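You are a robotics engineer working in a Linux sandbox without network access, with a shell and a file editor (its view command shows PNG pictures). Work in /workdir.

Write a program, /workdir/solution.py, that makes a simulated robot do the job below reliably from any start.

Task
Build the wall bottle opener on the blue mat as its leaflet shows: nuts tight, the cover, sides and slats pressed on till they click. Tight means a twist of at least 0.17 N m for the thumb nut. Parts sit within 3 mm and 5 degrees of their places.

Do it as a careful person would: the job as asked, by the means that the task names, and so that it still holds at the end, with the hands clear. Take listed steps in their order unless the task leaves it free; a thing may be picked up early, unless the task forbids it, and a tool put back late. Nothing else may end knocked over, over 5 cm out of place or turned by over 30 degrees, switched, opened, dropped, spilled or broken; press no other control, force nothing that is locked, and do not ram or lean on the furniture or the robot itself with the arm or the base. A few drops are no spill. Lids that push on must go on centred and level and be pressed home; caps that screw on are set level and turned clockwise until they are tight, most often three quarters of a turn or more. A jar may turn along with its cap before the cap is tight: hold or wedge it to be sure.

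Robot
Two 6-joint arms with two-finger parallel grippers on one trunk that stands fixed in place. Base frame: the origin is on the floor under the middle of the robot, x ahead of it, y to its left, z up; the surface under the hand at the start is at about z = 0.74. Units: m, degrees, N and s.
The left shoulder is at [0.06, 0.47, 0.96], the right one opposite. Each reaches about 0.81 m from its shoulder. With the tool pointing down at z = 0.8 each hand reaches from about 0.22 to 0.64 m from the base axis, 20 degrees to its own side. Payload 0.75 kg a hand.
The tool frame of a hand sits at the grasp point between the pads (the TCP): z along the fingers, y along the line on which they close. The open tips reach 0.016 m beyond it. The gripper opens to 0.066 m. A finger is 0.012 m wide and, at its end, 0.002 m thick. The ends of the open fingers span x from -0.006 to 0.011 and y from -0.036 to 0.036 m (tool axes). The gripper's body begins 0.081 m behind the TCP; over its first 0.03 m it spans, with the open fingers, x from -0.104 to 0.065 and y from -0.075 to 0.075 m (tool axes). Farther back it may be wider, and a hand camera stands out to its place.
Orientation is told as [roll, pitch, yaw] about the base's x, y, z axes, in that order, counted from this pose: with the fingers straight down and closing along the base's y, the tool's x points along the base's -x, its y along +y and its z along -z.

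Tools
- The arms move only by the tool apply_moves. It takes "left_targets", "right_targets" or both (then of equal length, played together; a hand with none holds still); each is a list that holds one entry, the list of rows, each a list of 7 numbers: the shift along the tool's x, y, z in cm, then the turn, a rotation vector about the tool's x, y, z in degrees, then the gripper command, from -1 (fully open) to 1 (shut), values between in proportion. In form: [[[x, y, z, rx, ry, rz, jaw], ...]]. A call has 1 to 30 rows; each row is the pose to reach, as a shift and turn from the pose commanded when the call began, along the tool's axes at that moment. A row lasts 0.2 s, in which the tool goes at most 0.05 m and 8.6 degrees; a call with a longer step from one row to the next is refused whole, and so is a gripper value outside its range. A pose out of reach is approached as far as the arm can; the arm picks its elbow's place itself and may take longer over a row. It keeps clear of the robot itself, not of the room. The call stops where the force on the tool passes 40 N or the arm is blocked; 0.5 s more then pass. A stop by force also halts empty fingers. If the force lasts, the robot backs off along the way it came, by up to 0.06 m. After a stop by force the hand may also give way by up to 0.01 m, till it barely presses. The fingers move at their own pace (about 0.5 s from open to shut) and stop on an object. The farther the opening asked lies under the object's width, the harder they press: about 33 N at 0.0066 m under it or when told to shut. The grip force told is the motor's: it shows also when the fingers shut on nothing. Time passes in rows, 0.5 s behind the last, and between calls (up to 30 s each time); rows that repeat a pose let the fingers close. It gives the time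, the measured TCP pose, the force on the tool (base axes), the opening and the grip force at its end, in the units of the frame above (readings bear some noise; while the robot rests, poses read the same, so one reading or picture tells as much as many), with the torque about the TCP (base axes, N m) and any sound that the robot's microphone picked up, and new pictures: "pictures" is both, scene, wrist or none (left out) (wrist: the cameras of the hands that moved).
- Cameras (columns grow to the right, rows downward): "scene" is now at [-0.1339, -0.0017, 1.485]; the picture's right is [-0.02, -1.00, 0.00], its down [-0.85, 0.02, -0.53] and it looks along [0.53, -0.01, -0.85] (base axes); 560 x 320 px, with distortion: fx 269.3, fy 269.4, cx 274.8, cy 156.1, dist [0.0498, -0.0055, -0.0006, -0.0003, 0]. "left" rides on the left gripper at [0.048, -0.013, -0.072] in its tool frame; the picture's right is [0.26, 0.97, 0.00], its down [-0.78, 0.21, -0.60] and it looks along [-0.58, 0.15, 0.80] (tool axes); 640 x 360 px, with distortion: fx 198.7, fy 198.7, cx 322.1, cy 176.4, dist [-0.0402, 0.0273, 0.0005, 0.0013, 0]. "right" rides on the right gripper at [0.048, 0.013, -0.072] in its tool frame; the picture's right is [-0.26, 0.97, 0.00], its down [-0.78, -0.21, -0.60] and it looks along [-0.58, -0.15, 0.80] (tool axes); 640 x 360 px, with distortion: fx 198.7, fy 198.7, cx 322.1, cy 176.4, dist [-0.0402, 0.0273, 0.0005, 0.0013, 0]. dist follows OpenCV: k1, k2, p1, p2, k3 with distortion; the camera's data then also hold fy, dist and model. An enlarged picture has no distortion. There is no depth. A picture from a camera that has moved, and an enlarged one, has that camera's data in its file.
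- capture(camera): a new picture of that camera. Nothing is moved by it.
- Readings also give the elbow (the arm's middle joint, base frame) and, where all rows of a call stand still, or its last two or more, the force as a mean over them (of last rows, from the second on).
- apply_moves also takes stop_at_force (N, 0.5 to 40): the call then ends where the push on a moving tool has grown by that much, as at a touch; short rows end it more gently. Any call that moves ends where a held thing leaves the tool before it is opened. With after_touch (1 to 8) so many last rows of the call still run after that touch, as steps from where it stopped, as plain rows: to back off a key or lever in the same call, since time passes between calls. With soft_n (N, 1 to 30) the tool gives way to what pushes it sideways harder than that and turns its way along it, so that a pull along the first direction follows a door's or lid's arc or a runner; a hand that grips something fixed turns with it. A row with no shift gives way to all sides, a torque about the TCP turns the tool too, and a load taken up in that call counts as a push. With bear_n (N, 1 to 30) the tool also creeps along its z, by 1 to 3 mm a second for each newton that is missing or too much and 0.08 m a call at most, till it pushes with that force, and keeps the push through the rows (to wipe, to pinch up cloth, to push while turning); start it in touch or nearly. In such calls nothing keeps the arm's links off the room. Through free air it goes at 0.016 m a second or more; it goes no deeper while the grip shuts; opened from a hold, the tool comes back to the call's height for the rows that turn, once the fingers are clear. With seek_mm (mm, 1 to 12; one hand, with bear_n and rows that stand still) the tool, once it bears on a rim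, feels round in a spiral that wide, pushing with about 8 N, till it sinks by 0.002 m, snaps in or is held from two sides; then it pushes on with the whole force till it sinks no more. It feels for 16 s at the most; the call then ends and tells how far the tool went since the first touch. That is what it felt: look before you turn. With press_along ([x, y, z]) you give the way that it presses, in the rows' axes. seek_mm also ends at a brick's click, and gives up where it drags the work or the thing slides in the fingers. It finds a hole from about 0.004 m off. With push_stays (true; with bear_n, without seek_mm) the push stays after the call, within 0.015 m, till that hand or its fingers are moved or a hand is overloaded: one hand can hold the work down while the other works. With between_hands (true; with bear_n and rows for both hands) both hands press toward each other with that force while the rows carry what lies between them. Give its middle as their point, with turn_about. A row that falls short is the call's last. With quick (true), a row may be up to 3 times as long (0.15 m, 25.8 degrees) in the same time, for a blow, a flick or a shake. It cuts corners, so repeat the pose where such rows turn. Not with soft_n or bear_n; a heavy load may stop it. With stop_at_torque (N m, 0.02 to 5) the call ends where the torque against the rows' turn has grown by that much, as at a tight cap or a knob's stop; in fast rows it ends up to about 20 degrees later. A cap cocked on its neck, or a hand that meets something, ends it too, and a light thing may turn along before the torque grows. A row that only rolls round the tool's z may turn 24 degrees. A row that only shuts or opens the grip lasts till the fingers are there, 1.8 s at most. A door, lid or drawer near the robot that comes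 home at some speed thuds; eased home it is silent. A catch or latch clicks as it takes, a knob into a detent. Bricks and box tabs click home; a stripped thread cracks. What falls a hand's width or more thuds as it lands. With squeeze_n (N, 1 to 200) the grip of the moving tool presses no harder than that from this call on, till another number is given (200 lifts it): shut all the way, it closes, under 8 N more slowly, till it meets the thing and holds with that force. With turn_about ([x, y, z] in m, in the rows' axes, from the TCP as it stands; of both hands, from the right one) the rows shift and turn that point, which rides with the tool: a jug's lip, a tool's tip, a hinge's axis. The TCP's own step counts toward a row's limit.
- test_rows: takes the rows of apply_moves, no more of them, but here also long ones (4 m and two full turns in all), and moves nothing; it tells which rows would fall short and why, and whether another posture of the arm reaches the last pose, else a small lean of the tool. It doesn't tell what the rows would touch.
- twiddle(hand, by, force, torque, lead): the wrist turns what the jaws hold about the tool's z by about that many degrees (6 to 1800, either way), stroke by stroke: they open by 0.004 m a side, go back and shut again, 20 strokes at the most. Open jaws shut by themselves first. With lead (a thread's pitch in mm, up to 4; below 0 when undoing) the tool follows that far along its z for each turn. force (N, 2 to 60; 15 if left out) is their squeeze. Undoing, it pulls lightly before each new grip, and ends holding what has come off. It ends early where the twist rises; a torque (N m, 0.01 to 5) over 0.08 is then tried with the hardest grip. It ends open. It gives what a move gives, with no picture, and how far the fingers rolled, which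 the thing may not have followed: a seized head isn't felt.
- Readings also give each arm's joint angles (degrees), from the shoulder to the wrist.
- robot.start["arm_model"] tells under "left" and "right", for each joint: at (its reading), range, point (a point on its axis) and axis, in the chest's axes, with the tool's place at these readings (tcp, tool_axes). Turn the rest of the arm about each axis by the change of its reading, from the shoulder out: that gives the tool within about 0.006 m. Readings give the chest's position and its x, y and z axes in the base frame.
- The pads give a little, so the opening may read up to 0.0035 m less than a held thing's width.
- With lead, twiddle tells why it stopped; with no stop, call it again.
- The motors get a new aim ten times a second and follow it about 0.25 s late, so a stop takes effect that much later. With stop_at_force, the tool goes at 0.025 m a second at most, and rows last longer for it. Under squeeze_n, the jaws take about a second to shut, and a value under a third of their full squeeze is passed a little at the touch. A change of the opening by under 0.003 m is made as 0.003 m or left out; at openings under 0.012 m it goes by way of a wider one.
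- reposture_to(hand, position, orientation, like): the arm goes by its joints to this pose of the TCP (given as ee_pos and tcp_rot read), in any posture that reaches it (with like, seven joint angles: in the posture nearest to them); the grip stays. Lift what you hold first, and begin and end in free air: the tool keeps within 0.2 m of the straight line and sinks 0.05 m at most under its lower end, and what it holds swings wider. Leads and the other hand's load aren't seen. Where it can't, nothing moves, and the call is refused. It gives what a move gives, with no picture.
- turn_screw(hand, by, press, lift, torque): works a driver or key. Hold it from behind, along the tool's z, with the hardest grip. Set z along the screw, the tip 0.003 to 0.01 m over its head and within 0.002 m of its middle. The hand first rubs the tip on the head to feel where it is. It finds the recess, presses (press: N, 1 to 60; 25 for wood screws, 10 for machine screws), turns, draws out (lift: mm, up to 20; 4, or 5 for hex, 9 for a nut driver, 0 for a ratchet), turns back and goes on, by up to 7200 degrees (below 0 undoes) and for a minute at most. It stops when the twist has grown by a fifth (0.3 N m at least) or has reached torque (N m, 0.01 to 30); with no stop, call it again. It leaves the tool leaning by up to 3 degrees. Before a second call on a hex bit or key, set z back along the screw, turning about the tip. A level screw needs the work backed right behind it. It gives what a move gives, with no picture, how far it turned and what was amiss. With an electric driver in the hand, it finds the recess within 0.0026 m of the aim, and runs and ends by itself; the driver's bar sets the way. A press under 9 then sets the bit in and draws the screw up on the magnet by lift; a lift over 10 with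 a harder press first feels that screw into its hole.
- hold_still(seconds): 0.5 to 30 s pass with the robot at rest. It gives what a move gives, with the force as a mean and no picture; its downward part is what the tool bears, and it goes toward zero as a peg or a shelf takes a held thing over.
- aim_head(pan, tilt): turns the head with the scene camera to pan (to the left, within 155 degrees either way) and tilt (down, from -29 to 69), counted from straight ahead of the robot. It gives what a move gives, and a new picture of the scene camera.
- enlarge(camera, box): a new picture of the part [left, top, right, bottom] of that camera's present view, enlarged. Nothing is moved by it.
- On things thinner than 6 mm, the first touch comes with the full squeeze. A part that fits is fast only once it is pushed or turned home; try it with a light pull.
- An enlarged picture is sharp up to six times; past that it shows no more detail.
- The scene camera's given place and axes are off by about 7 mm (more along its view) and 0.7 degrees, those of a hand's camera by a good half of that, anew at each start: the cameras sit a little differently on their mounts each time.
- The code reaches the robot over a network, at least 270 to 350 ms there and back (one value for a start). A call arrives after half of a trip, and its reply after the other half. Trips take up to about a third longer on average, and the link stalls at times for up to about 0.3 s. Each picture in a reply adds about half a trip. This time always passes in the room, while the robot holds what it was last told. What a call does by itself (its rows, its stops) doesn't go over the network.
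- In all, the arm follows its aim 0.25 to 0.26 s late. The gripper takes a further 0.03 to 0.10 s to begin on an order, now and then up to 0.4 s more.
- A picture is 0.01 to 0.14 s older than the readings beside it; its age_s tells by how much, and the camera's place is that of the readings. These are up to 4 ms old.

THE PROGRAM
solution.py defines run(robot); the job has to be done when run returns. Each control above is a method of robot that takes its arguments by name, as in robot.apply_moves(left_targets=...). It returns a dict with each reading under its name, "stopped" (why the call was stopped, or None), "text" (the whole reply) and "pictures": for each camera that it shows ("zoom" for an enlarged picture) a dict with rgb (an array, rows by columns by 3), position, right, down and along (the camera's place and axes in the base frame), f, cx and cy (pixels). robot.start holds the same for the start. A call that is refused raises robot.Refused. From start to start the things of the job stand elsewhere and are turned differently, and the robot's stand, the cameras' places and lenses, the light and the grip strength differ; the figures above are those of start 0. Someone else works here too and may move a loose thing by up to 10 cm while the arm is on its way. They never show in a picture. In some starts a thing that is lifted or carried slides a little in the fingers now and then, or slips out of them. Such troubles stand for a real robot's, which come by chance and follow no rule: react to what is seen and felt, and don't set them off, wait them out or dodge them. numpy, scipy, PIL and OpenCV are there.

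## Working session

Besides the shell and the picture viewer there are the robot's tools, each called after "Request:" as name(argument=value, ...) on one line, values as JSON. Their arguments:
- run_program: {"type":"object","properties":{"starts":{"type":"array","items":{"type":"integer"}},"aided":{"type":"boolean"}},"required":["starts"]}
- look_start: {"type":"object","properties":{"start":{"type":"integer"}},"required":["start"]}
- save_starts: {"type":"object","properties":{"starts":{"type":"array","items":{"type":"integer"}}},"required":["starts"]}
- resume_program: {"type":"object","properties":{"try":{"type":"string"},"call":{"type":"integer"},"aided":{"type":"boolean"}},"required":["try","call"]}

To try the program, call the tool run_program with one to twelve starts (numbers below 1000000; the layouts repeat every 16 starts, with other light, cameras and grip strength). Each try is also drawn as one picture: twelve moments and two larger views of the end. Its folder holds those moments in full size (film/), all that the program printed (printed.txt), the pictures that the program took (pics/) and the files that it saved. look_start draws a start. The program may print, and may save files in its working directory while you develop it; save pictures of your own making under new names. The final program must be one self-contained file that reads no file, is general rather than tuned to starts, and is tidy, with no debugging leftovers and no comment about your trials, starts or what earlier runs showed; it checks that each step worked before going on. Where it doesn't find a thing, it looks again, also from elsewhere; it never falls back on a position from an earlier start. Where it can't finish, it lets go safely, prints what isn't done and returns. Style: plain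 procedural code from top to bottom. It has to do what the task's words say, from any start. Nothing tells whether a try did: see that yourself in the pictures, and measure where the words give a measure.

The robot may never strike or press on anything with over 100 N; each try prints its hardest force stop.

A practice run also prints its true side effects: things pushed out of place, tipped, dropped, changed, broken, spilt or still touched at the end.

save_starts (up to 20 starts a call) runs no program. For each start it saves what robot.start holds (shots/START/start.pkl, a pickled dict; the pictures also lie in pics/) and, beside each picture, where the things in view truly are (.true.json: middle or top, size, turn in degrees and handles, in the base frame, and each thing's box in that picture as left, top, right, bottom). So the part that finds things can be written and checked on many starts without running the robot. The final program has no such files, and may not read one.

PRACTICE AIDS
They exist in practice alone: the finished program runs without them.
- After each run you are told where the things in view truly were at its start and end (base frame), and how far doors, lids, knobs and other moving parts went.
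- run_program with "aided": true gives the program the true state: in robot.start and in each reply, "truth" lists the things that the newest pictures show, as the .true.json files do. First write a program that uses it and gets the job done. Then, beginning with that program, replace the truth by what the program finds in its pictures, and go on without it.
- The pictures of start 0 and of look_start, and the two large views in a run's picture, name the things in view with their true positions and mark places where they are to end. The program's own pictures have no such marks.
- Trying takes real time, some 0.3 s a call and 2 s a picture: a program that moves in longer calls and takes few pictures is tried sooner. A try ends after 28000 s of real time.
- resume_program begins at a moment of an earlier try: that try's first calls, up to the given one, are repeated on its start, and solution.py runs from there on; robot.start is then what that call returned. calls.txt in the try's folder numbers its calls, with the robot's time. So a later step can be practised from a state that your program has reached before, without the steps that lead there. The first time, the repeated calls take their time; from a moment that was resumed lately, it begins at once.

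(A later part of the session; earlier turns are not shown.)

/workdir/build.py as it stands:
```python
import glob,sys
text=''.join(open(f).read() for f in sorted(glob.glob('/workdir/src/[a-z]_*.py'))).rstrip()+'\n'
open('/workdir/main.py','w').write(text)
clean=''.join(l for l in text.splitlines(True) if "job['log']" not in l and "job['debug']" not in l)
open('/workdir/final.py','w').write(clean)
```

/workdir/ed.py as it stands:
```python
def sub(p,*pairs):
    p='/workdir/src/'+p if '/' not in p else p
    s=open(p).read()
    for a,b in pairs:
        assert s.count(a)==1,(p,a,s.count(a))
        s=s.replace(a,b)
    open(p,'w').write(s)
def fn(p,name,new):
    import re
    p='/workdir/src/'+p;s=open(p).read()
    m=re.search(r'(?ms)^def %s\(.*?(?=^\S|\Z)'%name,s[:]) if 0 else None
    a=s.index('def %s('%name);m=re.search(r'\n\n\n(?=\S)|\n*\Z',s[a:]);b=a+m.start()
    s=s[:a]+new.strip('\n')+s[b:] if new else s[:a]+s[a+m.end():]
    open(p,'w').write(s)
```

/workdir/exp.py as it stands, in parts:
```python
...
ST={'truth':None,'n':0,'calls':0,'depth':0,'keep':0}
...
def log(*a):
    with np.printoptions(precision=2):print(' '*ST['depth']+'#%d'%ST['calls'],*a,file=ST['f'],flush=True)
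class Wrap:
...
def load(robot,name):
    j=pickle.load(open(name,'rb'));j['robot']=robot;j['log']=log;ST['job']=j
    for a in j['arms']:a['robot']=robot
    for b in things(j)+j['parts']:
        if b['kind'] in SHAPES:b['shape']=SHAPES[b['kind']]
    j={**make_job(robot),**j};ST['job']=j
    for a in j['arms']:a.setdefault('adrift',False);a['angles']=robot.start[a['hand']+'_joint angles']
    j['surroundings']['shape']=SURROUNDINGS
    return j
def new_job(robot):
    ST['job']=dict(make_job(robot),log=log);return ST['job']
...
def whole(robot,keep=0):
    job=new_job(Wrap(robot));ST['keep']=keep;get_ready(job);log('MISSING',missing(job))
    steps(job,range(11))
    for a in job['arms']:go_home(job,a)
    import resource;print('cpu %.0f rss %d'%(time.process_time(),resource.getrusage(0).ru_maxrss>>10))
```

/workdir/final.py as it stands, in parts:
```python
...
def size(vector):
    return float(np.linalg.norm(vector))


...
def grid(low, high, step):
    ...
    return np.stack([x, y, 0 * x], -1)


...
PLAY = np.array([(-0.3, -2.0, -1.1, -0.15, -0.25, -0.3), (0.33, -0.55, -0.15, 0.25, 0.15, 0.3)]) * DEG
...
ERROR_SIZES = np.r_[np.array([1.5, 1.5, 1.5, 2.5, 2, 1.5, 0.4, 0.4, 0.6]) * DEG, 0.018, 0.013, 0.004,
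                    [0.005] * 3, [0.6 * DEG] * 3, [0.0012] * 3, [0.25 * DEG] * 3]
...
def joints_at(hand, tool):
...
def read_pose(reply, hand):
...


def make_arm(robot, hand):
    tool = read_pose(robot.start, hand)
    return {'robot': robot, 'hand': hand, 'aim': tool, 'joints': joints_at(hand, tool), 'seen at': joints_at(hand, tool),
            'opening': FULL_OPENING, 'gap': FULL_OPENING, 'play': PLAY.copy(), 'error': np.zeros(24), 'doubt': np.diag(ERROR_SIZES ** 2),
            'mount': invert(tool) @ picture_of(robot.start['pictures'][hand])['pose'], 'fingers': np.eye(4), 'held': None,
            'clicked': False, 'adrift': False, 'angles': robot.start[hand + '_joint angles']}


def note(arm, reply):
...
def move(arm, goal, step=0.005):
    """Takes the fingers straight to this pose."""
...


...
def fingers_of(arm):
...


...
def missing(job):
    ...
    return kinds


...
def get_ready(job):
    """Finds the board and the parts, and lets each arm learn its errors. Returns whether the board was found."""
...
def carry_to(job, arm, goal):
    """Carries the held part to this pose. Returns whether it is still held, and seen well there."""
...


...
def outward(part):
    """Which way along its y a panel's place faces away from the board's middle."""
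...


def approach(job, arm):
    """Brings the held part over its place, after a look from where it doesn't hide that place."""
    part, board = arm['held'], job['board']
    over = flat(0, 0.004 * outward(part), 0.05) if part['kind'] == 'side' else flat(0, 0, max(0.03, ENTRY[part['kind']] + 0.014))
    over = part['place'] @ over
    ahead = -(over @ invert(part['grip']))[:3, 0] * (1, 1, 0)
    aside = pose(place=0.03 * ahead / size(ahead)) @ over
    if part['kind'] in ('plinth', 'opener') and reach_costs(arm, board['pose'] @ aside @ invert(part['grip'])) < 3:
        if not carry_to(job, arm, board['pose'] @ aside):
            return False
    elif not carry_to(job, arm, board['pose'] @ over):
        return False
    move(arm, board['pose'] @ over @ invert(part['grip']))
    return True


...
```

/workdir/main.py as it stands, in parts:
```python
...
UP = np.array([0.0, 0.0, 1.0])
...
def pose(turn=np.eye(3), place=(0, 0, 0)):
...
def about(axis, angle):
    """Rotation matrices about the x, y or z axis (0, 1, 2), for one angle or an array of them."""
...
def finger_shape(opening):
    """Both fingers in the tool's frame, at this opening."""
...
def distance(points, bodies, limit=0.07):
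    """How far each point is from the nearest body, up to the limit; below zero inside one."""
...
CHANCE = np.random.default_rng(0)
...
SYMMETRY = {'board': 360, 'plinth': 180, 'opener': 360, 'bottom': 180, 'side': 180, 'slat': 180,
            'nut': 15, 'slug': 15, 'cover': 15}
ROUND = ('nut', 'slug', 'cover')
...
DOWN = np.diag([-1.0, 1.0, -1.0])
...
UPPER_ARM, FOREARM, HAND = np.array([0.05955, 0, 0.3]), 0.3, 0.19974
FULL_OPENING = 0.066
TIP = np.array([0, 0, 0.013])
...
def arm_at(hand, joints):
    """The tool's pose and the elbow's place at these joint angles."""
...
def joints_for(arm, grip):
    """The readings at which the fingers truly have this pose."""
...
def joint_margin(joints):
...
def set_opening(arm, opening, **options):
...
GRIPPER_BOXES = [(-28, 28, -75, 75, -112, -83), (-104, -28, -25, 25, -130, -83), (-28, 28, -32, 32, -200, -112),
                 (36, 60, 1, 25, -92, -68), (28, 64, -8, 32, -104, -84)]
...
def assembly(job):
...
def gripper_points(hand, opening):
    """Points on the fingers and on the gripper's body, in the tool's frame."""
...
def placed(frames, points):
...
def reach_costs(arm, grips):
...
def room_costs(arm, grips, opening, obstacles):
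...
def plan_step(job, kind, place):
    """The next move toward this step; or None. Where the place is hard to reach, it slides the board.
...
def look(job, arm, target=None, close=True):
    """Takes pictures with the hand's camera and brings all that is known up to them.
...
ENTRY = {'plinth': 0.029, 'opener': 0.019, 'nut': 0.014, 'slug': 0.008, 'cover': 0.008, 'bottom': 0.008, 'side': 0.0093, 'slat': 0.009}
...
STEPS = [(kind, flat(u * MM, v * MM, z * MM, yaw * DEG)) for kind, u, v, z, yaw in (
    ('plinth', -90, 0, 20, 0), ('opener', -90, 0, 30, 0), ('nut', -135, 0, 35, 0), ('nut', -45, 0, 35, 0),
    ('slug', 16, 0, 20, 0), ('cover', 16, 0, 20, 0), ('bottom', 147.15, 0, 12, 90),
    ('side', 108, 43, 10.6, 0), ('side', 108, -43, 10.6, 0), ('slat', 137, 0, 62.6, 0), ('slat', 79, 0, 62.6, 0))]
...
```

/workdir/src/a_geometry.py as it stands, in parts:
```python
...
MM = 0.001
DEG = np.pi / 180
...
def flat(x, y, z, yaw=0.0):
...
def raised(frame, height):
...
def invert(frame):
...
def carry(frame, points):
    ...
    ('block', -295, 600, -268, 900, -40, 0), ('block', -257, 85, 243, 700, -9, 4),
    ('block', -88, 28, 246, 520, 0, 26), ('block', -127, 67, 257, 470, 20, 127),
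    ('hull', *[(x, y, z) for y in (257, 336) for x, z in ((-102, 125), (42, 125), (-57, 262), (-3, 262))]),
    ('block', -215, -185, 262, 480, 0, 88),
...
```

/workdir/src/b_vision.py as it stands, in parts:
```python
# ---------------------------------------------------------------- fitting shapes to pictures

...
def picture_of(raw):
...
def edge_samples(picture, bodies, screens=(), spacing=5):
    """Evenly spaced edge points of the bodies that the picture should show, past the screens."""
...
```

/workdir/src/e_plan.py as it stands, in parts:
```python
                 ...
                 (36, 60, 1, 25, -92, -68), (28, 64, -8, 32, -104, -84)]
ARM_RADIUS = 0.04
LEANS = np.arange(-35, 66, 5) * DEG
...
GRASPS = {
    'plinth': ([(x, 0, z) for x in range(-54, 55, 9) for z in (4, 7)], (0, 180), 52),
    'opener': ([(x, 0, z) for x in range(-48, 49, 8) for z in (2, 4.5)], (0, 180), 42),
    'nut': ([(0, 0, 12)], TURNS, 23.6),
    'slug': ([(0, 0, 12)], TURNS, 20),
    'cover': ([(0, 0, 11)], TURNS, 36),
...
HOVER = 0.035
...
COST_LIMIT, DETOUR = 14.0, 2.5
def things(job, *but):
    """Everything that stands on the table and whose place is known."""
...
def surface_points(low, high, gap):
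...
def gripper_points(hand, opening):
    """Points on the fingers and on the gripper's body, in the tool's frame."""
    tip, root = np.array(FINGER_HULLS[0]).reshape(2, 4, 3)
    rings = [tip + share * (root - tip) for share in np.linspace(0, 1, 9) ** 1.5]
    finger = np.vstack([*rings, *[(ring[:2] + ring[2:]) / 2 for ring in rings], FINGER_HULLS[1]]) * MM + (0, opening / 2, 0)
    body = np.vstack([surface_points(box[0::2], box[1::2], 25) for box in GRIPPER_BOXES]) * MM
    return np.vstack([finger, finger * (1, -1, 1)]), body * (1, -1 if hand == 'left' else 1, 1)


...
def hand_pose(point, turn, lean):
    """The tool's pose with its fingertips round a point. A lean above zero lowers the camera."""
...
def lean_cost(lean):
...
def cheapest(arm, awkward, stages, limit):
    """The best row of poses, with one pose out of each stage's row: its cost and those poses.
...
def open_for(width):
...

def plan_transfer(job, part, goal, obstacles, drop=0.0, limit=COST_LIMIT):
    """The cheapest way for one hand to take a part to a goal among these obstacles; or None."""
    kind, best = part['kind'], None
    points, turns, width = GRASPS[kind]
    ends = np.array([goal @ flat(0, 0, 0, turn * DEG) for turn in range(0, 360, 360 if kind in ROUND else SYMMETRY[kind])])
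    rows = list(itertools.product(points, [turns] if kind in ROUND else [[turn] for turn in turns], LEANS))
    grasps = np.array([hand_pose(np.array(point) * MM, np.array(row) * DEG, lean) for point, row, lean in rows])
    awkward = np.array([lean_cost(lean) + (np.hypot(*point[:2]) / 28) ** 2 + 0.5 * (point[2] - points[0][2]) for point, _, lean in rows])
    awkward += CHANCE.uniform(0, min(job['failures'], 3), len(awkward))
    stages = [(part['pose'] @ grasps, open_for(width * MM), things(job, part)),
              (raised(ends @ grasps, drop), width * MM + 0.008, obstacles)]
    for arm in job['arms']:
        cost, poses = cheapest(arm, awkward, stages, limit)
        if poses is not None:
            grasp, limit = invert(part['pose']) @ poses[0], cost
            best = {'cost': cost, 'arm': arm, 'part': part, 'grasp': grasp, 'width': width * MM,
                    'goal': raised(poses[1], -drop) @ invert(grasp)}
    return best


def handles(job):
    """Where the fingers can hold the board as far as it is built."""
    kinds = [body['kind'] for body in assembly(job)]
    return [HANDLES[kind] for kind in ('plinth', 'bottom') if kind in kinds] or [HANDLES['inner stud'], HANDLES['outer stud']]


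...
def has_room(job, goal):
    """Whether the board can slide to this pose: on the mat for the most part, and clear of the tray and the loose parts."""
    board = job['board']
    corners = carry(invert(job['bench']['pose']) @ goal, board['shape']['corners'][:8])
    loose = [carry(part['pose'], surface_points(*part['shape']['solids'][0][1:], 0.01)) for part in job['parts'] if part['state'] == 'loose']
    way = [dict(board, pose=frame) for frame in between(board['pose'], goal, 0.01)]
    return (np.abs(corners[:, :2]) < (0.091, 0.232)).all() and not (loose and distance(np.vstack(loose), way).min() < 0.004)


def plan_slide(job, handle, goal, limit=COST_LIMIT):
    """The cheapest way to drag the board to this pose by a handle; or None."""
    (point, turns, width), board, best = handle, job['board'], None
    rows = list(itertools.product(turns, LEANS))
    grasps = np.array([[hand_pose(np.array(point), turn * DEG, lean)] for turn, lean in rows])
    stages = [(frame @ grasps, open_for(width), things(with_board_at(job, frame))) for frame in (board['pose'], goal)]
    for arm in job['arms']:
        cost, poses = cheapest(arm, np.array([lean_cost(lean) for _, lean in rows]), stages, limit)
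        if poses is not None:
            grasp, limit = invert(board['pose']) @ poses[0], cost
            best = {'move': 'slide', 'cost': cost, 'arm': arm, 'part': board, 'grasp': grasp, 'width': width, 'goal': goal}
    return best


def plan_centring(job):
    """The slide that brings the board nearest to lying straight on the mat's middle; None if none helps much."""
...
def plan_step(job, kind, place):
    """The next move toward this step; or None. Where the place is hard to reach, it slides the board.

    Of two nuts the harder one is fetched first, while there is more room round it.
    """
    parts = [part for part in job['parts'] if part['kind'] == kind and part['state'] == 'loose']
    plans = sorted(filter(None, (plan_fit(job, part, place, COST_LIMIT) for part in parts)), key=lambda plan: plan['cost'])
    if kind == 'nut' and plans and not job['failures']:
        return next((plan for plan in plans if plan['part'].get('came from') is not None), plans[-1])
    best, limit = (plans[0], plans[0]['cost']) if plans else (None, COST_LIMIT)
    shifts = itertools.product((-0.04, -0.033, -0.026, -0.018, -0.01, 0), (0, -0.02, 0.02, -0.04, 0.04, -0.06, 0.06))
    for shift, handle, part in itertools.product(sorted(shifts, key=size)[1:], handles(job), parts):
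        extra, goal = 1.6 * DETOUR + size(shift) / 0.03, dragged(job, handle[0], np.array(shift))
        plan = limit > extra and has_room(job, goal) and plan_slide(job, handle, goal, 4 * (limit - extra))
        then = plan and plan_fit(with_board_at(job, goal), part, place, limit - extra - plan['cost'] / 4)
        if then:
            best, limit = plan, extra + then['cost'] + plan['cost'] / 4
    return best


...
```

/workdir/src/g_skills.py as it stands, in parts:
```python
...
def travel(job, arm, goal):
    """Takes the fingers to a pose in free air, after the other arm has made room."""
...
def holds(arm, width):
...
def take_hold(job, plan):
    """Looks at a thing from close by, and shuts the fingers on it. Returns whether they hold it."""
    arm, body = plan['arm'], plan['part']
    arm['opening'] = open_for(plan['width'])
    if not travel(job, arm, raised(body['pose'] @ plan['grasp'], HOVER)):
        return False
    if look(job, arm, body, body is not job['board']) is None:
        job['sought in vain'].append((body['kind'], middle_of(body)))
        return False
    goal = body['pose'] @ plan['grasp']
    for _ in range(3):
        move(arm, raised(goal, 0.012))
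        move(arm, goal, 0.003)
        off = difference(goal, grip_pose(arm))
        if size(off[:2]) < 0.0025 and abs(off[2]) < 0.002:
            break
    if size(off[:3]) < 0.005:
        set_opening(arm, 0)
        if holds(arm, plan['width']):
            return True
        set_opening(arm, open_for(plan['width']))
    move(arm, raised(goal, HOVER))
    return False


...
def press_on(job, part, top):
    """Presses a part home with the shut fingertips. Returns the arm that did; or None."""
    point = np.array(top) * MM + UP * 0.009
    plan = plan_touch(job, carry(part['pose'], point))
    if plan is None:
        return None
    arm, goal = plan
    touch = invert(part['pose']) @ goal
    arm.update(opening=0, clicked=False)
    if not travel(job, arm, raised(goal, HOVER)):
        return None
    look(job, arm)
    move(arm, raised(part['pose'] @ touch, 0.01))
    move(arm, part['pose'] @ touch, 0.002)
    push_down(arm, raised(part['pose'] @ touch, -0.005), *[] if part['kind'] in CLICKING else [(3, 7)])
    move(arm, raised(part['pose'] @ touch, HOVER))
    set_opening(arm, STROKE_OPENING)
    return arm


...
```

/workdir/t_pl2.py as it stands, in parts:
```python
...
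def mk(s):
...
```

View /workdir/v/a.png

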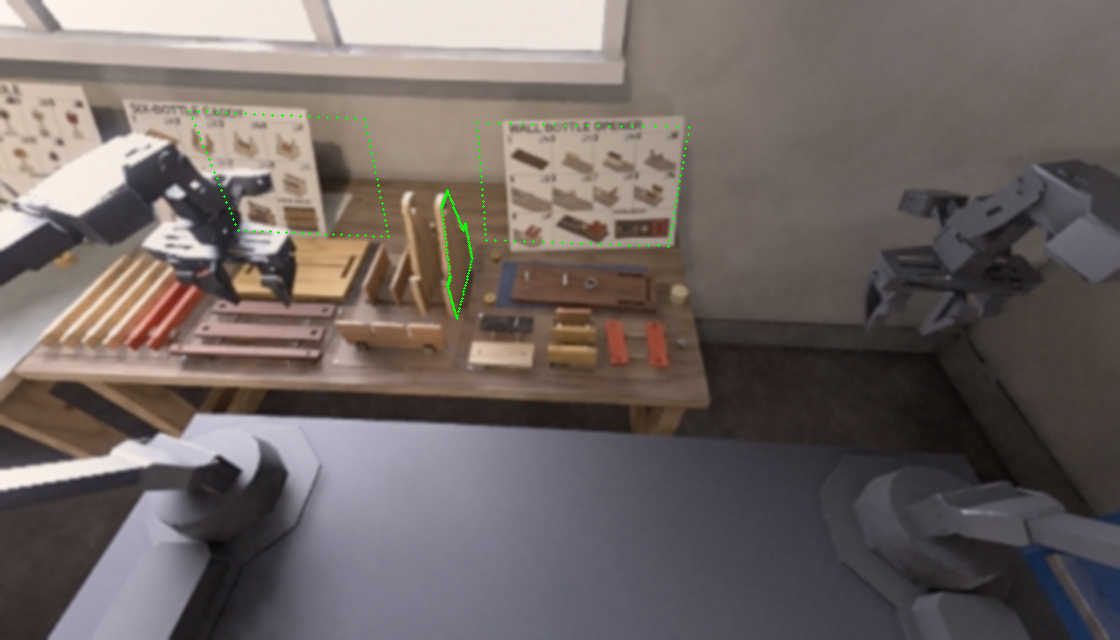

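```bash
cd /workdir; export PYTHONPATH=.:$PYTHONPATH OMP_NUM_THREADS=1; cat > /tmp/e4.py <<'EOF'
from ed import *
sub('a_geometry.py',("('block', -127, 67, 257, 470, 20, 127),","('block', -126, 66, 257, 335, 20, 127), ('block', -99, 41, 335, 470, 0, 80),"),("for y in (257, 336)","for y in (257, 335)"))
sub('e_plan.py',("ARM_RADIUS = 0.04","ARM_RADIUS = 0.034"),("surface_points(box[0::2], box[1::2], 25)","surface_points(box[0::2], box[1::2], 22)"))
fn('e_plan.py','plan_transfer','''
def plan_transfer(job, part, goal, obstacles, drop=0.0, limit=COST_LIMIT):
    """The cheapest way for one hand to take a part to a goal among these obstacles; or None.

    Where room is short, the wide open fingers take a round part off their middle and draw it in.
    """
    kind, best = part['kind'], None
    points, turns, width = GRASPS[kind]
    ends = np.array([goal @ flat(0, 0, 0, turn * DEG) for turn in range(0, 360, 360 if kind in ROUND else SYMMETRY[kind])])
    rows = list(itertools.product(points, [turns] if kind in ROUND else [[turn] for turn in turns], LEANS))
    grasps = np.array([hand_pose(np.array(point) * MM, np.array(row) * DEG, lean) for point, row, lean in rows])
    awkward = np.array([lean_cost(lean) + (np.hypot(*point[:2]) / 28) ** 2 + 0.5 * (point[2] - points[0][2]) for point, _, lean in rows])
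    awkward += CHANCE.uniform(0, min(job['failures'], 3), len(awkward))
    setting, width = (raised(ends @ grasps, drop), width * MM + 0.008, obstacles), width * MM
    spare = (FULL_OPENING - width) / 2 - 0.004
    for aside, arm in itertools.product((0, spare, -spare) if kind in ROUND else (0,), job['arms']):
        opening = open_for(width + 2 * abs(aside))
        taking = (part['pose'] @ grasps @ flat(0, aside, 0), opening, things(job, part))
        cost, poses = cheapest(arm, awkward + 4 * (aside != 0), [taking, setting], limit)
        if poses is not None:
            grasp, limit = invert(part['pose']) @ poses[0], cost
            best = {'cost': cost, 'arm': arm, 'part': part, 'grasp': grasp, 'width': width, 'opening': opening,
                    'goal': raised(poses[1], -drop) @ flat(0, aside, 0) @ invert(grasp)}
    return best
''')
sub('e_plan.py',("""            best = {'move': 'slide', 'cost': cost, 'arm': arm, 'part': board, 'grasp': grasp, 'width': width, 'goal': goal}""",
"""            best = {'move': 'slide', 'cost': cost, 'arm': arm, 'part': board, 'grasp': grasp, 'width': width,
                    'opening': open_for(width), 'goal': goal}"""),
("""    corners = carry(invert(job['bench']['pose']) @ goal, board['shape']['corners'][:8])
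""","""    now, then = [carry(invert(job['bench']['pose']) @ frame, board['shape']['corners'][:8])[:, :2] for frame in (board['pose'], goal)]
    inside = (then >= np.minimum(now.min(0), (-0.091, -0.232))) & (then <= np.maximum(now.max(0), (0.115, 0.232)))
"""),("return (np.abs(corners[:, :2]) < (0.091, 0.232)).all() and not","return inside.all() and not"),
("""    parts = [part for part in job['parts'] if part['kind'] == kind and part['state'] == 'loose']
    plans""","""    parts = [part for part in job['parts'] if part['kind'] == kind and part['state'] == 'loose'
             and plan_transfer(job, part, part['pose'], things(job, part), 0, 3 * COST_LIMIT)]
    plans"""),
("""            best, limit = plan, extra + then['cost'] + plan['cost'] / 4
    return best""","""            best, limit = plan, extra + then['cost'] + plan['cost'] / 4
    return best or plan_centring(job)"""))
sub('g_skills.py',("    arm['opening'] = open_for(plan['width'])\n","    arm['opening'] = plan['opening']\n"),
("""        set_opening(arm, 0)
        if holds(arm, plan['width']):
            return True
        set_opening(arm, open_for(plan['width']))""","""        for opening in [*np.arange(plan['opening'], plan['width'] + 0.004, -0.012)[1:], 0]:
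            set_opening(arm, opening)
        if holds(arm, plan['width']):
            return True
        set_opening(arm, plan['opening'])"""),
("""    arm.update(opening=0, clicked=False)
    if not travel(job, arm, raised(goal, HOVER)):
        return None
    look(job, arm)
""","""    if not travel(job, arm, raised(goal, HOVER)):
        return None
    look(job, arm)
    arm.update(opening=0, clicked=False)
"""))
EOF
python3 /tmp/e4.py; python3 build.py; (timeout 500 python3 t_pl2.py 12 4 10 > /tmp/o1 2>&1 &  timeout 500 python3 t_pl2.py 14 2 9 > /tmp/o2 2>&1; wait); cat /tmp/o1 /tmp/o2
```

```text
12 [rS1>9,-53,1]r6 Rr5 l3~2 --- r1 r0 r0 r0 [rB0>3,-0,-1]r0 r0 r0 28s
4 [lS1>-28,-3,2]l2 l3 Rl2~3 l1~3 r2 r1 r0 r5 r0 r0 r1 20s
10 r9 Rr9 RRr1~4 r1~3 r4 Rl1 l0 l1 [rP6>-5,-0,3][lB0>1,0,1]l0 l1 Rl2 32s
14 l1 l1 l2~5 --- r3 r2 r0 r3 r0 r1 r1 7s
2 l3 l4 l2~4 l2~3 r5 r4 r1 [rB1>-18,-41,-6]r2 [rB1>1,-0,-0]r1 r1 r2 15s
9 l1 l2 l4~5 l1~4 Rl3 Rl2 r3 [rB2>-18,-61,-6]r3 [rB2>1,-0,-0]r3 r2 Rl5 28s
```

```bash
cd /workdir; export PYTHONPATH=.:$PYTHONPATH OMP_NUM_THREADS=1; cat > t_x.py <<'EOF'
from t_pl2 import *
np.set_printoptions(precision=0,suppress=True,linewidth=200)
b=np.vstack([surface_points(box[0::2], box[1::2], 12) for box in GRIPPER_BOXES]) * MM*(1,-1,1)
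for s in (12,14):
    j=mk(s);arm=j['arms'][0]
    nut=max((p for p in j['parts'] if p['kind']=='nut'),key=lambda p:p['pose'][0,3]);obs=things(j,nut)
    for aside,h,hov in itertools.product((0.017,-0.017),(.012,.016),(0,.035)):
      f,_=gripper_points('left',.066);c=nut['pose'][:3,3]+UP*h
      def ev(X):
        ax=about(2,X[:,0]*DEG)@about(0,X[:,2]*DEG)@DOWN@about(1,-X[:,1]*DEG);G=pose(ax,c-ax@TIP)@flat(0,aside,0);q=joints_for(arm,G);m=joint_margin(q)
        r=np.full(len(X),-1.);ok=m>-.05;G=G[ok]
        elbow=arm_at('left',q[ok])[1];wrist=G[:,:3,3]-HAND*G[:,:3,2];fa=wrist[:,None]+np.linspace(0,1,20)[:,None]*(elbow-wrist)[:,None]
        F=distance(placed(G,f),obs,.03).min(1);B=distance(placed(G,b),obs,.03).min(1);A=distance(fa,obs).min(1)
        if hov:B=np.minimum(B,distance(placed(raised(G,hov),b),obs,.03).min(1))
        r[ok]=np.min([F+.004,B,A-.030,m[ok]/DEG*.006],0)
        return r,(F,B,A,q[ok]/DEG,wrist,G)
      rng=np.random.default_rng(0)
      for R in (0,20):
        X=rng.uniform((0,-80,-R),(360,80,R),(4000,3));r=ev(X)[0]
        for sg in (6,3,2,1):
            X=X[np.argsort(-r)[:20]];X=np.vstack([X,np.repeat(X,15,0)+rng.normal(0,sg,(300,3))]);X[:,2]=X[:,2].clip(-R,R);r=ev(X)[0]
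        x=X[r.argmax()];rr,(F,B,A,q,w,G)=ev(x[None])
        print(s,aside,h,hov,R,x,'%.1f'%(rr[0]*1e3),np.r_[F,B,A]*1e3,q[0],carry(invert(j['bench']['pose']),w[0])*1e3,flush=True)
EOF
python3 t_x.py
```

```text
12 0.017 0.012 0 0 [199. -52.   0.] -12.0 [ -5. -12.  31.] [-40.  70.  45.  60.  51.  87.] [-33. 163. 142.]
12 0.017 0.012 0 20 [190. -47.  -9.] -9.8 [ -7. -10.  27.] [-39.  70.  44.  54.  51. 105.] [-26. 166. 151.]
12 0.017 0.012 0.035 0 [199. -52.   0.] -12.0 [ -5. -12.  31.] [-40.  70.  45.  60.  51.  87.] [-33. 163. 142.]
12 0.017 0.012 0.035 20 [190. -47.  -9.] -9.8 [ -7. -10.  27.] [-39.  70.  44.  54.  51. 105.] [-26. 166. 151.]
12 0.017 0.016 0 0 [199. -53.   0.] -10.9 [ -4. -11.  33.] [-40.  70.  45.  62.  51.  86.] [-35. 161. 142.]
12 0.017 0.016 0 20 [190. -49. -11.] -9.1 [-7. -9. 30.] [-39.  69.  44.  57.  51. 104.] [-30. 164. 150.]
12 0.017 0.016 0.035 0 [199. -53.   0.] -10.9 [ -4. -11.  33.] [-40.  70.  45.  62.  51.  86.] [-35. 161. 142.]
12 0.017 0.016 0.035 20 [190. -49. -11.] -9.1 [-7. -9. 30.] [-39.  69.  44.  57.  51. 104.] [-30. 164. 150.]
12 -0.017 0.012 0 0 [18. 58.  0.] -10.9 [ -5. -11.  37.] [ -41.   70.   49.   71.   50. -103.] [-47. 162. 123.]
12 -0.017 0.012 0 20 [12. 55.  9.] -8.3 [-6. -8. 34.] [-40.  69.  48.  66.  49. -88.] [-41. 163. 131.]
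12 -0.017 0.012 0.035 0 [18. 58.  0.] -10.9 [ -5. -11.  37.] [ -41.   70.   49.   71.   50. -103.] [-47. 162. 123.]
12 -0.017 0.012 0.035 20 [12. 55.  9.] -8.3 [-6. -8. 34.] [-40.  69.  48.  66.  49. -88.] [-41. 163. 131.]
12 -0.017 0.016 0 0 [18. 60.  0.] -10.1 [ -5. -10.  39.] [ -41.   70.   50.   74.   50. -105.] [-50. 161. 121.]
12 -0.017 0.016 0 20 [12. 56.  8.] -7.5 [-5. -7. 35.] [-40.  69.  48.  67.  50. -89.] [-43. 162. 132.]
12 -0.017 0.016 0.035 0 [18. 60.  0.] -10.1 [ -5. -10.  39.] [ -41.   70.   50.   74.   50. -105.] [-50. 161. 121.]
12 -0.017 0.016 0.035 20 [12. 56.  8.] -7.5 [-5. -7. 35.] [-40.  69.  48.  67.  50. -89.] [-43. 162. 132.]
14 0.017 0.012 0 0 [292.  48.   0.] -3.2 [ 6. -3. 70.] [  0.  69.  45. -54.  58.  94.] [101. 431. 155.]
14 0.017 0.012 0 20 [325.  22. -12.] -0.3 [-4. -0. 43.] [ -6.  68.  37. -23.  63.  35.] [112. 371. 201.]
14 0.017 0.012 0.035 0 [292.  48.   0.] -3.2 [ 6. -3. 70.] [  0.  69.  45. -54.  58.  94.] [101. 431. 155.]
14 0.017 0.012 0.035 20 [325.  22. -12.] -0.3 [-4. -0. 43.] [ -6.  68.  37. -23.  63.  35.] [112. 371. 201.]
14 0.017 0.016 0 0 [292.  47.   0.] -2.6 [ 8. -3. 70.] [  0.  68.  44. -53.  59.  94.] [102. 431. 159.]
14 0.017 0.016 0 20 [324.  23. -13.] 0.7 [-1.  1. 50.] [ -5.  68.  37. -25.  63.  37.] [113. 378. 202.]
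14 0.017 0.016 0.035 0 [292.  47.   0.] -2.6 [ 8. -3. 70.] [  0.  68.  44. -53.  59.  94.] [102. 431. 159.]
14 0.017 0.016 0.035 20 [324.  23. -13.] 0.7 [-1.  1. 50.] [ -5.  68.  37. -25.  63.  37.] [113. 378. 202.]
14 -0.017 0.012 0 0 [112. -48.   0.] -3.0 [ 6. -3. 70.] [  0.  69.  45. -54.  58. -86.] [101. 431. 155.]
14 -0.017 0.012 0 20 [144. -19.   7.] -1.9 [ 1. -2. 28.] [  -7.   68.   35.  -17.   64. -147.] [113. 353. 209.]
14 -0.017 0.012 0.035 0 [112. -48.   0.] -3.0 [ 6. -3. 70.] [  0.  69.  45. -54.  58. -86.] [101. 431. 155.]
14 -0.017 0.012 0.035 20 [144. -19.   7.] -1.9 [ 1. -2. 28.] [  -7.   68.   35.  -17.   64. -147.] [113. 353. 209.]
14 -0.017 0.016 0 0 [112. -48.   0.] -2.6 [10. -3. 70.] [  0.  68.  44. -53.  59. -86.] [102. 431. 159.]
14 -0.017 0.016 0 20 [142. -20.   7.] -0.3 [ 4. -0. 31.] [  -7.   68.   35.  -18.   65. -145.] [114. 356. 212.]
14 -0.017 0.016 0.035 0 [112. -48.   0.] -2.6 [10. -3. 70.] [  0.  68.  44. -53.  59. -86.] [102. 431. 159.]
14 -0.017 0.016 0.035 20 [142. -20.   7.] -0.3 [ 4. -0. 31.] [  -7.   68.   35.  -18.   65. -145.] [114. 356. 212.]
```

```bash
cd /workdir; export PYTHONPATH=.:$PYTHONPATH OMP_NUM_THREADS=1; grep -v '  bear\|stroke\|pull' runs/029_start25/log.txt | sed -n 1,40p | cut -c1-170; python3 mont.py v/a.png 1 1 1 runs/029_start25/L008.jpg runs/029_start25/L009.jpg runs/029_start20/L010.jpg
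```

```text
#16 L1 ok x5 m0.69 brd 0.67/282 cam 10.1/5.6 
#18 L2 ok x5 m0.61 brd 0.65/196 cam 8.6/1.8 
#20 L3 ok x5 m0.62 brd 0.53/221 cam 6.5/1.4 
#30 L4 ok x1 m0.75 brd 0.87/149 cam 5.7/3.5 
#32 L5 ok x1 m0.71 brd 0.86/238 cam 2.9/0.7 
#34 L6 ok x1 m0.76 brd 0.84/252 cam 2.6/0.4 
#34 MISSING []
#34 PLAN plinth ('fit', 'left', 1.5, 20, array([0., 0., 4.]))
#34 take_hold
 #39 L7 ok x5 m0.67 brd 0.85/24 cam 5.6/1.9 plinth 0.83/285 true [-145. -215.   15.] err [-1.4 -0.1  0.8] tilt 0/0
#48 L8 ok x4 m0.78 brd 0.76/238 cam 3.7/0.3 plinth 0.95/272 true [-51.   1.  55.] err [-9.6  0.3  4.5] tilt 2/3 at [29.3  1.3 34.5 -0.1  1.5  0.7]
#49 lower_onto
 #52 L9 ok x1 m0.80 brd 0.80/235 cam 0.8/0.3 plinth 0.94/272 true [-82.   1.  56.] err [-10.4   0.4   3.7] tilt 0/2 at [-2.4  1.4 34.7 -0.1 -0.  -0.1]
#88 lower_onto FALSE
#93 L10 ok x1 m0.81 brd 0.84/233 cam 1.1/0.1 plinth 0.95/270 true [-47.  -2.  62.] err [-6.7 -0.7  4.7] tilt 0/2 at [36.4 -2.8 41.7 -0.1 -0.6 -0.5]
#94 lower_onto
 #97 L11 ok x1 m0.73 brd 0.81/234 cam 2.1/0.4 plinth 0.95/270 true [-84.   3.  57.] err [-6.3 -0.8  1.7] tilt 0/2 at [-0.3  2.2 33.7 -0.2  0.3  0. ]
#133 lower_onto FALSE
#138 L12 ok x1 m0.77 brd 0.78/133 cam 3.9/0.7 plinth 0.95/270 true [-53.  -2.  65.] err [-11.    0.6   6.3] tilt 1/2 at [26.  -1.4 46.3  0.6  0.  -0.4]
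#139 lower_onto
 #142 L13 ok x1 m0.72 brd 0.73/233 cam 1.1/0.2 plinth 0.81/267 true [-81.   1.  54.] err [-11.1   0.5   5.8] tilt 0/3 at [-2.1  1.5 34.8 -0.2  0.1  0. ]
#180 lower_onto FALSE
#182 FAILED plinth
#182 free_hand
 #182 put_down
  #187 L14 ok x1 m0.76 brd 0.82/24 cam 1.1/0.3 plinth 0.91/270 true [-141. -211.   54.] err [-1.2 -0.2  0.1] tilt 1/2
  #193 L15 ok x1 m0.71 brd 0.86/20 cam 1.3/0.4 plinth 0.95/273 true [-143. -213.   15.] err [ 0.3 -0.6  0.5] tilt 1/0
#193 survey
#200 PLAN plinth ('fit', 'left', 1.6, 20, array([-0.,  0.,  4.]))
#200 take_hold
 #204 L16 ok x1 m0.72 brd 0.95/17 cam 0.3/0.1 plinth 0.95/278 true [-143. -213.   15.] err [-0.6 -0.7  0.5] tilt 1/0
#213 L17 ok x1 m0.75 brd 0.59/239 cam 1.9/0.4 plinth 0.95/271 true [-51.  -1.  54.] err [-9.4  1.3  6.1] tilt 1/2 at [29.6  0.3 35.1 -0.2  1.  -0.7]
#214 lower_onto
 #217 L18 ok x1 m0.81 brd 0.82/236 cam 0.5/0.3 plinth 0.95/271 true [-82.   0.  55.] err [-10.1   0.6   5.8] tilt 0/2 at [-2.2  0.6 35.8 -0.1  0.1 -0.1]
#250 lower_onto FALSE
#255 L19 ok x1 m0.77 brd 0.67/240 cam 1.5/0.2 plinth 0.95/271 true [-50.  -1.  60.] err [-9.3 -0.5  5.1] tilt 0/2 at [30.7 -1.5 40.1 -0.3  0.1  0.1]
#256 lower_onto
 #259 L20 ok x1 m0.75 brd 0.82/234 cam 3.2/0.4 plinth 0.94/271 true [-82.   3.  55.] err [-8.   0.   2.2] tilt 0/2 at [-0.1  3.  32.2 -0.2  0.1  0.1]
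#291 lower_onto FALSE
#296 L21 ok x1 m0.80 brd 0.79/136 cam 2.0/0.2 plinth 0.93/271 true [-52.  -1.  67.] err [-13.1   0.6   5. ] tilt 0/1 at [24.9 -0.3 47.   0.4  0.1 -0.3]
```

View /workdir/v/a.png

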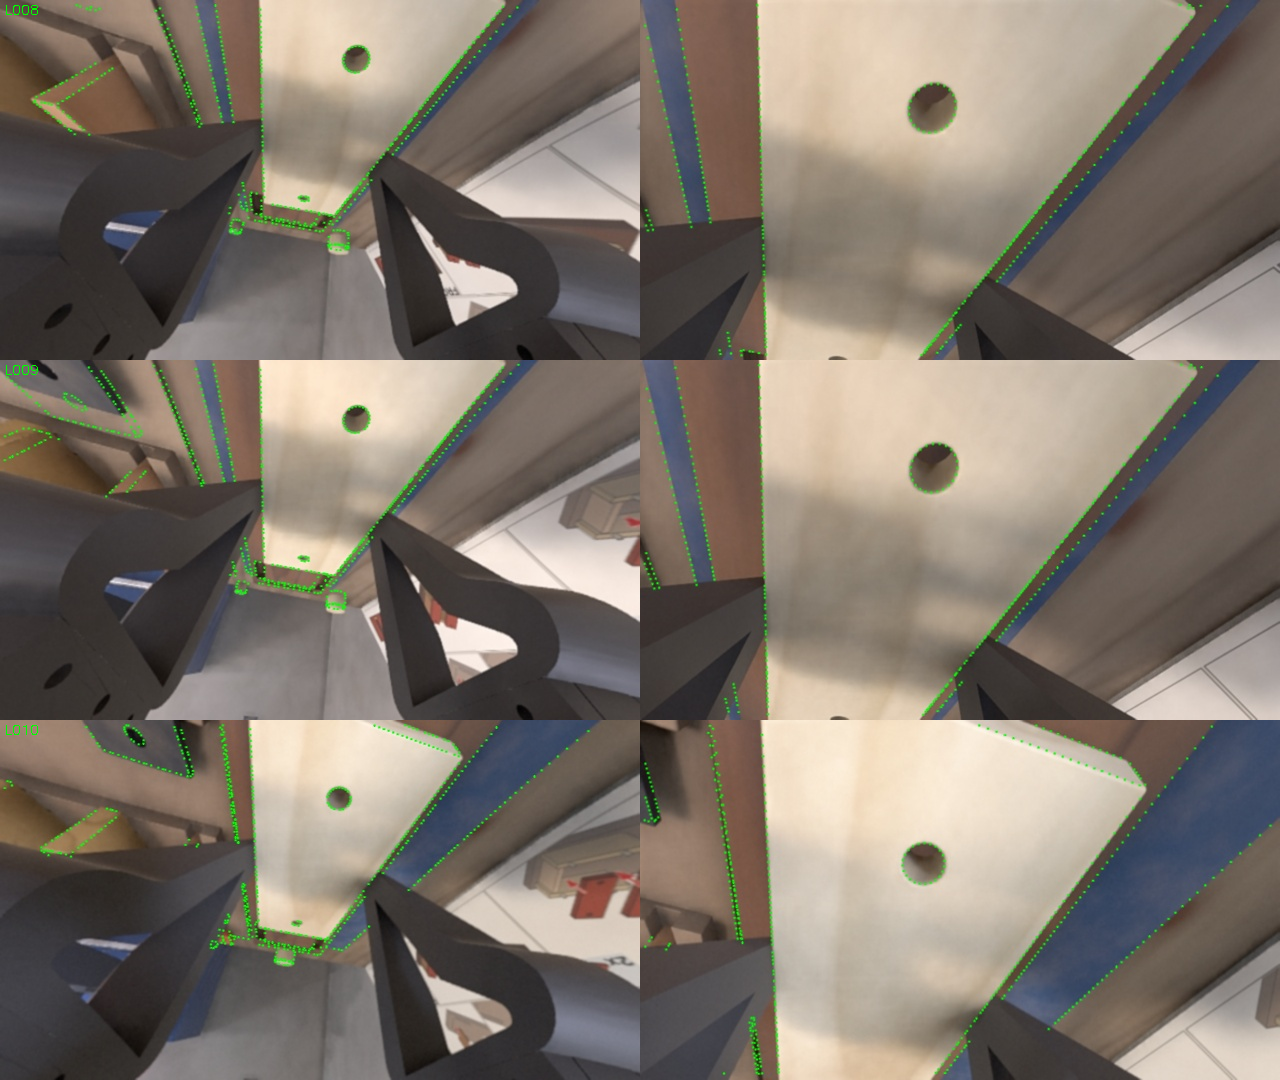

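```bash
cd /workdir; export PYTHONPATH=.:$PYTHONPATH OMP_NUM_THREADS=1; cat > t_x.py <<'EOF'
from t_pl2 import *
np.set_printoptions(precision=0,suppress=True,linewidth=200)
for s in (0,10,2):
  job=mk(s)
  for n in (0,1):
    k,place=STEPS[n];pl=plan_step(job,k,place)
    if pl['move']!='fit':pl['part']['pose']=pl['goal'];pl=plan_step(job,k,place)
    arm=pl['arm'];part=pl['part'];cam=picture_of(R.start['pictures'][arm['hand']]);print(s,k,arm['hand'],carry(pl['grasp'],TIP)*1e3,-np.arcsin(pl['grasp'][2,0])/DEG)
    for dv in (-60,-45,-30,0,30,45,60):
        row=[]
        for du in range(-60,61,15):
            P=job['board']['pose']@flat(du*MM,dv*MM,max(.03,ENTRY[k]+.014))@invert(job['board']['pose'])@pl['goal'];G=P@pl['grasp']
            S=edge_samples(dict(cam,pose=G@arm['mount']),[job['board']],[dict(part,pose=P),{'shape':finger_shape(pl['width']),'pose':G}]+assembly(job)[1:])
            L=carry(invert(job['board']['pose']),S['point']);c=reach_costs(arm,G)+room_costs(arm,G[None],pl['width'],things(job,part))[0]
            row.append('%3d%s'%(((L[:,2]>.021)&(L[:,0]<-.03)).sum(),' ' if c<3 else 'x'))
        print(dv,'\t',*row)
    part.update(pose=pl['goal'],state='set')
EOF
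python3 t_x.py
```

```text
0 plinth left [-0.  0.  4.] 14.999999999999998
-60 	  31   34   39   28   26   34   18   22   24 
-45 	  12   23   26   27   27   23    5   14   16 
-30 	   0    0    0    0    0    4    0    0    0 
0 	   0    0    0    0    0    0    0    0    0 
30 	   8   16   17   17   16    4    3x   9x  10x
45 	  32   34   32   24    8    4x  17x  22x  25x
60 	  21x  21x  24x  25x   1x  10x  23x  25x  28x
0 opener left [ 0. -0.  2.] 14.999999999999998
-60 	  27   29   21   21   23   31   17   20   21 
-45 	  21   30   33   34   21   24   10   18   20 
-30 	   6   11   13   13   15   26    1    7    8 
0 	   7    2    0    0    0    0    0    0    0 
30 	  19   32   35   31   26    0    7x  19x  21x
45 	  17x  18   20   22    8    3x  19x  21x  23x
60 	  18x  18x  21x  22x   1x  11x  20x  23x  25x
10 plinth right [54.  0.  7.] 25.0
-60 	   6x   7x  13x  22x  23x  26x  30x  20x  14x
-45 	  11x  14x  20x  33x  31x  27x  28x  26x   9x
-30 	   8    8    8   12x  23x  28x  31x  32x   5x
0 	   0    0    0    5   15   22   25   27   18x
30 	   0    0    0    5   15   22   23   28   30 
45 	  10   10    4   13   25   28   33   36   33 
60 	  17   11   17   29   32   34   33   30   36 
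10 opener right [-48.   0.   5.] 24.999999999999993
-60 	   1x   5x  16x  18x  20x  24x  27x   8x  18x
-45 	   6x   5x   8x  18x  20x  22x  25x  15x  11x
-30 	  16   12   14   24x  31x  31x  32x  25x   5x
0 	   0    0    0    5   17   21   22   24    6x
30 	   2    3    4    9   19   21   26   29   27 
45 	  19   11   14   27   29   32   35   26   31 
60 	  10   10   17   26   26   21   23   26   38 
2 plinth left [-0.  0.  4.] 20.0
-60 	  32x  33   38   26   30   38   20   23   25 
-45 	  12x  19   24   26   25   28    7   13   14 
-30 	   0x   0    0    0    0    7    0    0    0 
0 	   0x   0x   0    0    0    0x   0x   0x   0x
30 	   5x  10x  12x  13x  11x   1x   2x   5x   7x
45 	  35x  33x  28x  25x   6x   8x  23x  24x  27x
60 	  22x  23x  27x  28x   5x  14x  24x  26x  28x
2 opener left [8. 0. 2.] 25.0
-60 	  29x  21x  22   25   33   35   20   21   24 
-45 	  27x  31x  36   27   27   19   20   21   24 
-30 	   6x   7x   6x  10   10    0    5    6    6 
0 	   5x   0x   0x   0x   0    0    0x   0x   0x
30 	  30x  35x  34x  33x   1x   8x  21x  22x  25x
45 	  20x  22x  25x  23x   6x  20x  21x  23x  25x
60 	  21x  22x  25x  16x  14x  21x  22x  23x  27x
```

```bash
cd /workdir; export PYTHONPATH=.:$PYTHONPATH OMP_NUM_THREADS=1; cat > /tmp/e5.py <<'EOF'
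from ed import *
fn('d_arms.py','make_arm','''
def make_arm(robot, hand):
    tool, camera = read_pose(robot.start, hand), picture_of(robot.start['pictures'][hand])
    return {'robot': robot, 'hand': hand, 'aim': tool, 'joints': joints_at(hand, tool), 'seen at': joints_at(hand, tool),
            'angles': robot.start[hand + '_joint angles'], 'opening': FULL_OPENING, 'gap': FULL_OPENING, 'play': PLAY.copy(),
            'error': np.zeros(24), 'doubt': np.diag(ERROR_SIZES ** 2), 'camera': camera, 'mount': invert(tool) @ camera['pose'],
            'fingers': np.eye(4), 'held': None, 'clicked': False, 'adrift': False}
''')
fn('g_skills.py','approach','''
def stud_view(job, arm, over):
    """A pose for the held part near this one, at which the hand's camera sees much of the studs past it."""
    part, board = arm['held'], job['board']
    shifts = grid((-0.045, -0.045), (0.046, 0.046), 0.015).reshape(-1, 3)
    poses = board['pose'] @ pose(np.tile(np.eye(3), (len(shifts), 1, 1)), shifts) @ over
    grips = poses @ invert(part['grip'])
    costs = reach_costs(arm, grips) + room_costs(arm, grips, part['width'], things(job)) + CHANCE.uniform(0, 1, len(grips))
    fingers = fingers_of(arm)
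    for number, (frame, grip) in enumerate(zip(poses, grips)):
        screens = [dict(part, pose=frame), dict(fingers, pose=grip), *assembly(job)[1:]]
        points = carry(invert(board['pose']), edge_samples(dict(arm['camera'], pose=grip @ arm['mount']), [board], screens)['point'])
        costs[number] += size(shifts[number]) / 0.03 - min(((points[:, 2] > 0.021) & (points[:, 0] < 0)).sum(), 28) / 4
    return poses[costs.argmin()]


def approach(job, arm):
    """Brings the held part over its place, after a look from where it doesn't hide that place."""
    part, board = arm['held'], job['board']
    over = flat(0, 0.004 * outward(part), 0.05) if part['kind'] == 'side' else flat(0, 0, max(0.03, ENTRY[part['kind']] + 0.014))
    over = part['place'] @ over
    if not carry_to(job, arm, stud_view(job, arm, over) if part['kind'] in ('plinth', 'opener') else board['pose'] @ over):
        return False
    move(arm, board['pose'] @ over @ invert(part['grip']))
    return True
''')
sub('/workdir/exp.py',("a.setdefault('adrift',False);","a.setdefault('adrift',False);a.setdefault('camera',picture_of(robot.start['pictures'].get(a['hand']) or pickle.load(open('/workdir/shots/0/start.pkl','rb'))['pictures'][a['hand']]));"),
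("job=new_job(Wrap(robot));ST['keep']=keep;get_ready(job);log('MISSING',missing(job))","job=new_job(Wrap(robot));ST['keep']=keep\n    if not get_ready(job):print('NO BENCH');return\n    log('MISSING',missing(job))"))
EOF
python3 /tmp/e5.py; python3 build.py; cp final.py solution.py; python3 -c "import solution"; grep -n "room\b" src/e_plan.py | head -3
```

```text
64:    """The room left round the fingers, and round the rest of the arm, at each of these poses."""
93:    room = np.minimum(fingers, rest / 2 - 0.001).reshape(2, -1).min(0)
94:    return np.where(room > 0, 5 * np.exp(-np.abs(room) / 0.002), np.inf)
```

Request:
run_program(starts=[32])

```text
start 32: the program ran to its end; ended at 1407 s after 801 calls; force stops 0; side effects: none; picture: runs/031_start32/film.png
truly, at the start (base frame, m): back board middle [0.535, 0.04, 0.766], turned -90.0 degrees; pale plinth middle [0.32, 0.185, 0.757], turned -90.0 degrees; cast opener middle [0.394, 0.184, 0.762], turned -89.0 degrees; crate bottom middle [0.413, 0.04, 0.771], turned -90.0 degrees; magnet slug middle [0.259, 0.128, 0.75], turned -24.0 degrees; thumb nut middle [0.631, 0.213, 0.75], turned -102.0 degrees; crate side middle [0.313, 0.04, 0.777], turned -90.0 degrees; crate slat middle [0.358, -0.044, 0.757], turned -86.0 degrees; thumb nut middle [0.525, 0.255, 0.75], turned -102.0 degrees; crate side middle [0.363, 0.04, 0.777], turned -90.0 degrees; crate slat middle [0.36, -0.14, 0.757], turned -90.0 degrees; magnet cover middle [0.601, -0.193, 0.753], turned 38.0 degrees; end panel middle [0.505, 0.305, 0.874], turned 0.0 degrees; end panel middle [0.505, 0.368, 0.874], turned 0.0 degrees; long divider middle [0.335, 0.408, 0.786], turned -90.0 degrees; short divider middle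 [0.505, 0.433, 0.781], turned 0.0 degrees
truly, at the end (base frame, m): back board middle [0.536, 0.042, 0.766], turned -90.0 degrees; pale plinth middle [0.537, 0.133, 0.767], turned 90.0 degrees; cast opener middle [0.537, 0.133, 0.782], turned -90.0 degrees; crate bottom middle [0.534, -0.105, 0.778], turned 180.0 degrees; thumb nut middle [0.536, 0.087, 0.787], turned 144.0 degrees; crate side middle [0.578, -0.066, 0.783], turned -90.0 degrees; crate slat middle [0.535, -0.095, 0.809], turned -91.0 degrees; thumb nut middle [0.536, 0.177, 0.787], turned -176.0 degrees; crate side middle [0.492, -0.065, 0.783], turned -90.0 degrees; crate slat middle [0.535, -0.037, 0.809], turned -90.0 degrees; magnet cover middle [0.535, 0.026, 0.775], turned 82.0 degrees; long divider middle [0.335, 0.408, 0.786], turned -90.0 degrees; end panel middle [0.505, 0.368, 0.874], turned 0.0 degrees; end panel middle [0.505, 0.305, 0.874], turned 0.0 degrees; short divider middle [0.505, 0.433, 0.781], turned 0.0 degrees; short divider middle [0.505, 0.493, 0.781], turned 0.0 degrees
The bottle opener is built.
```

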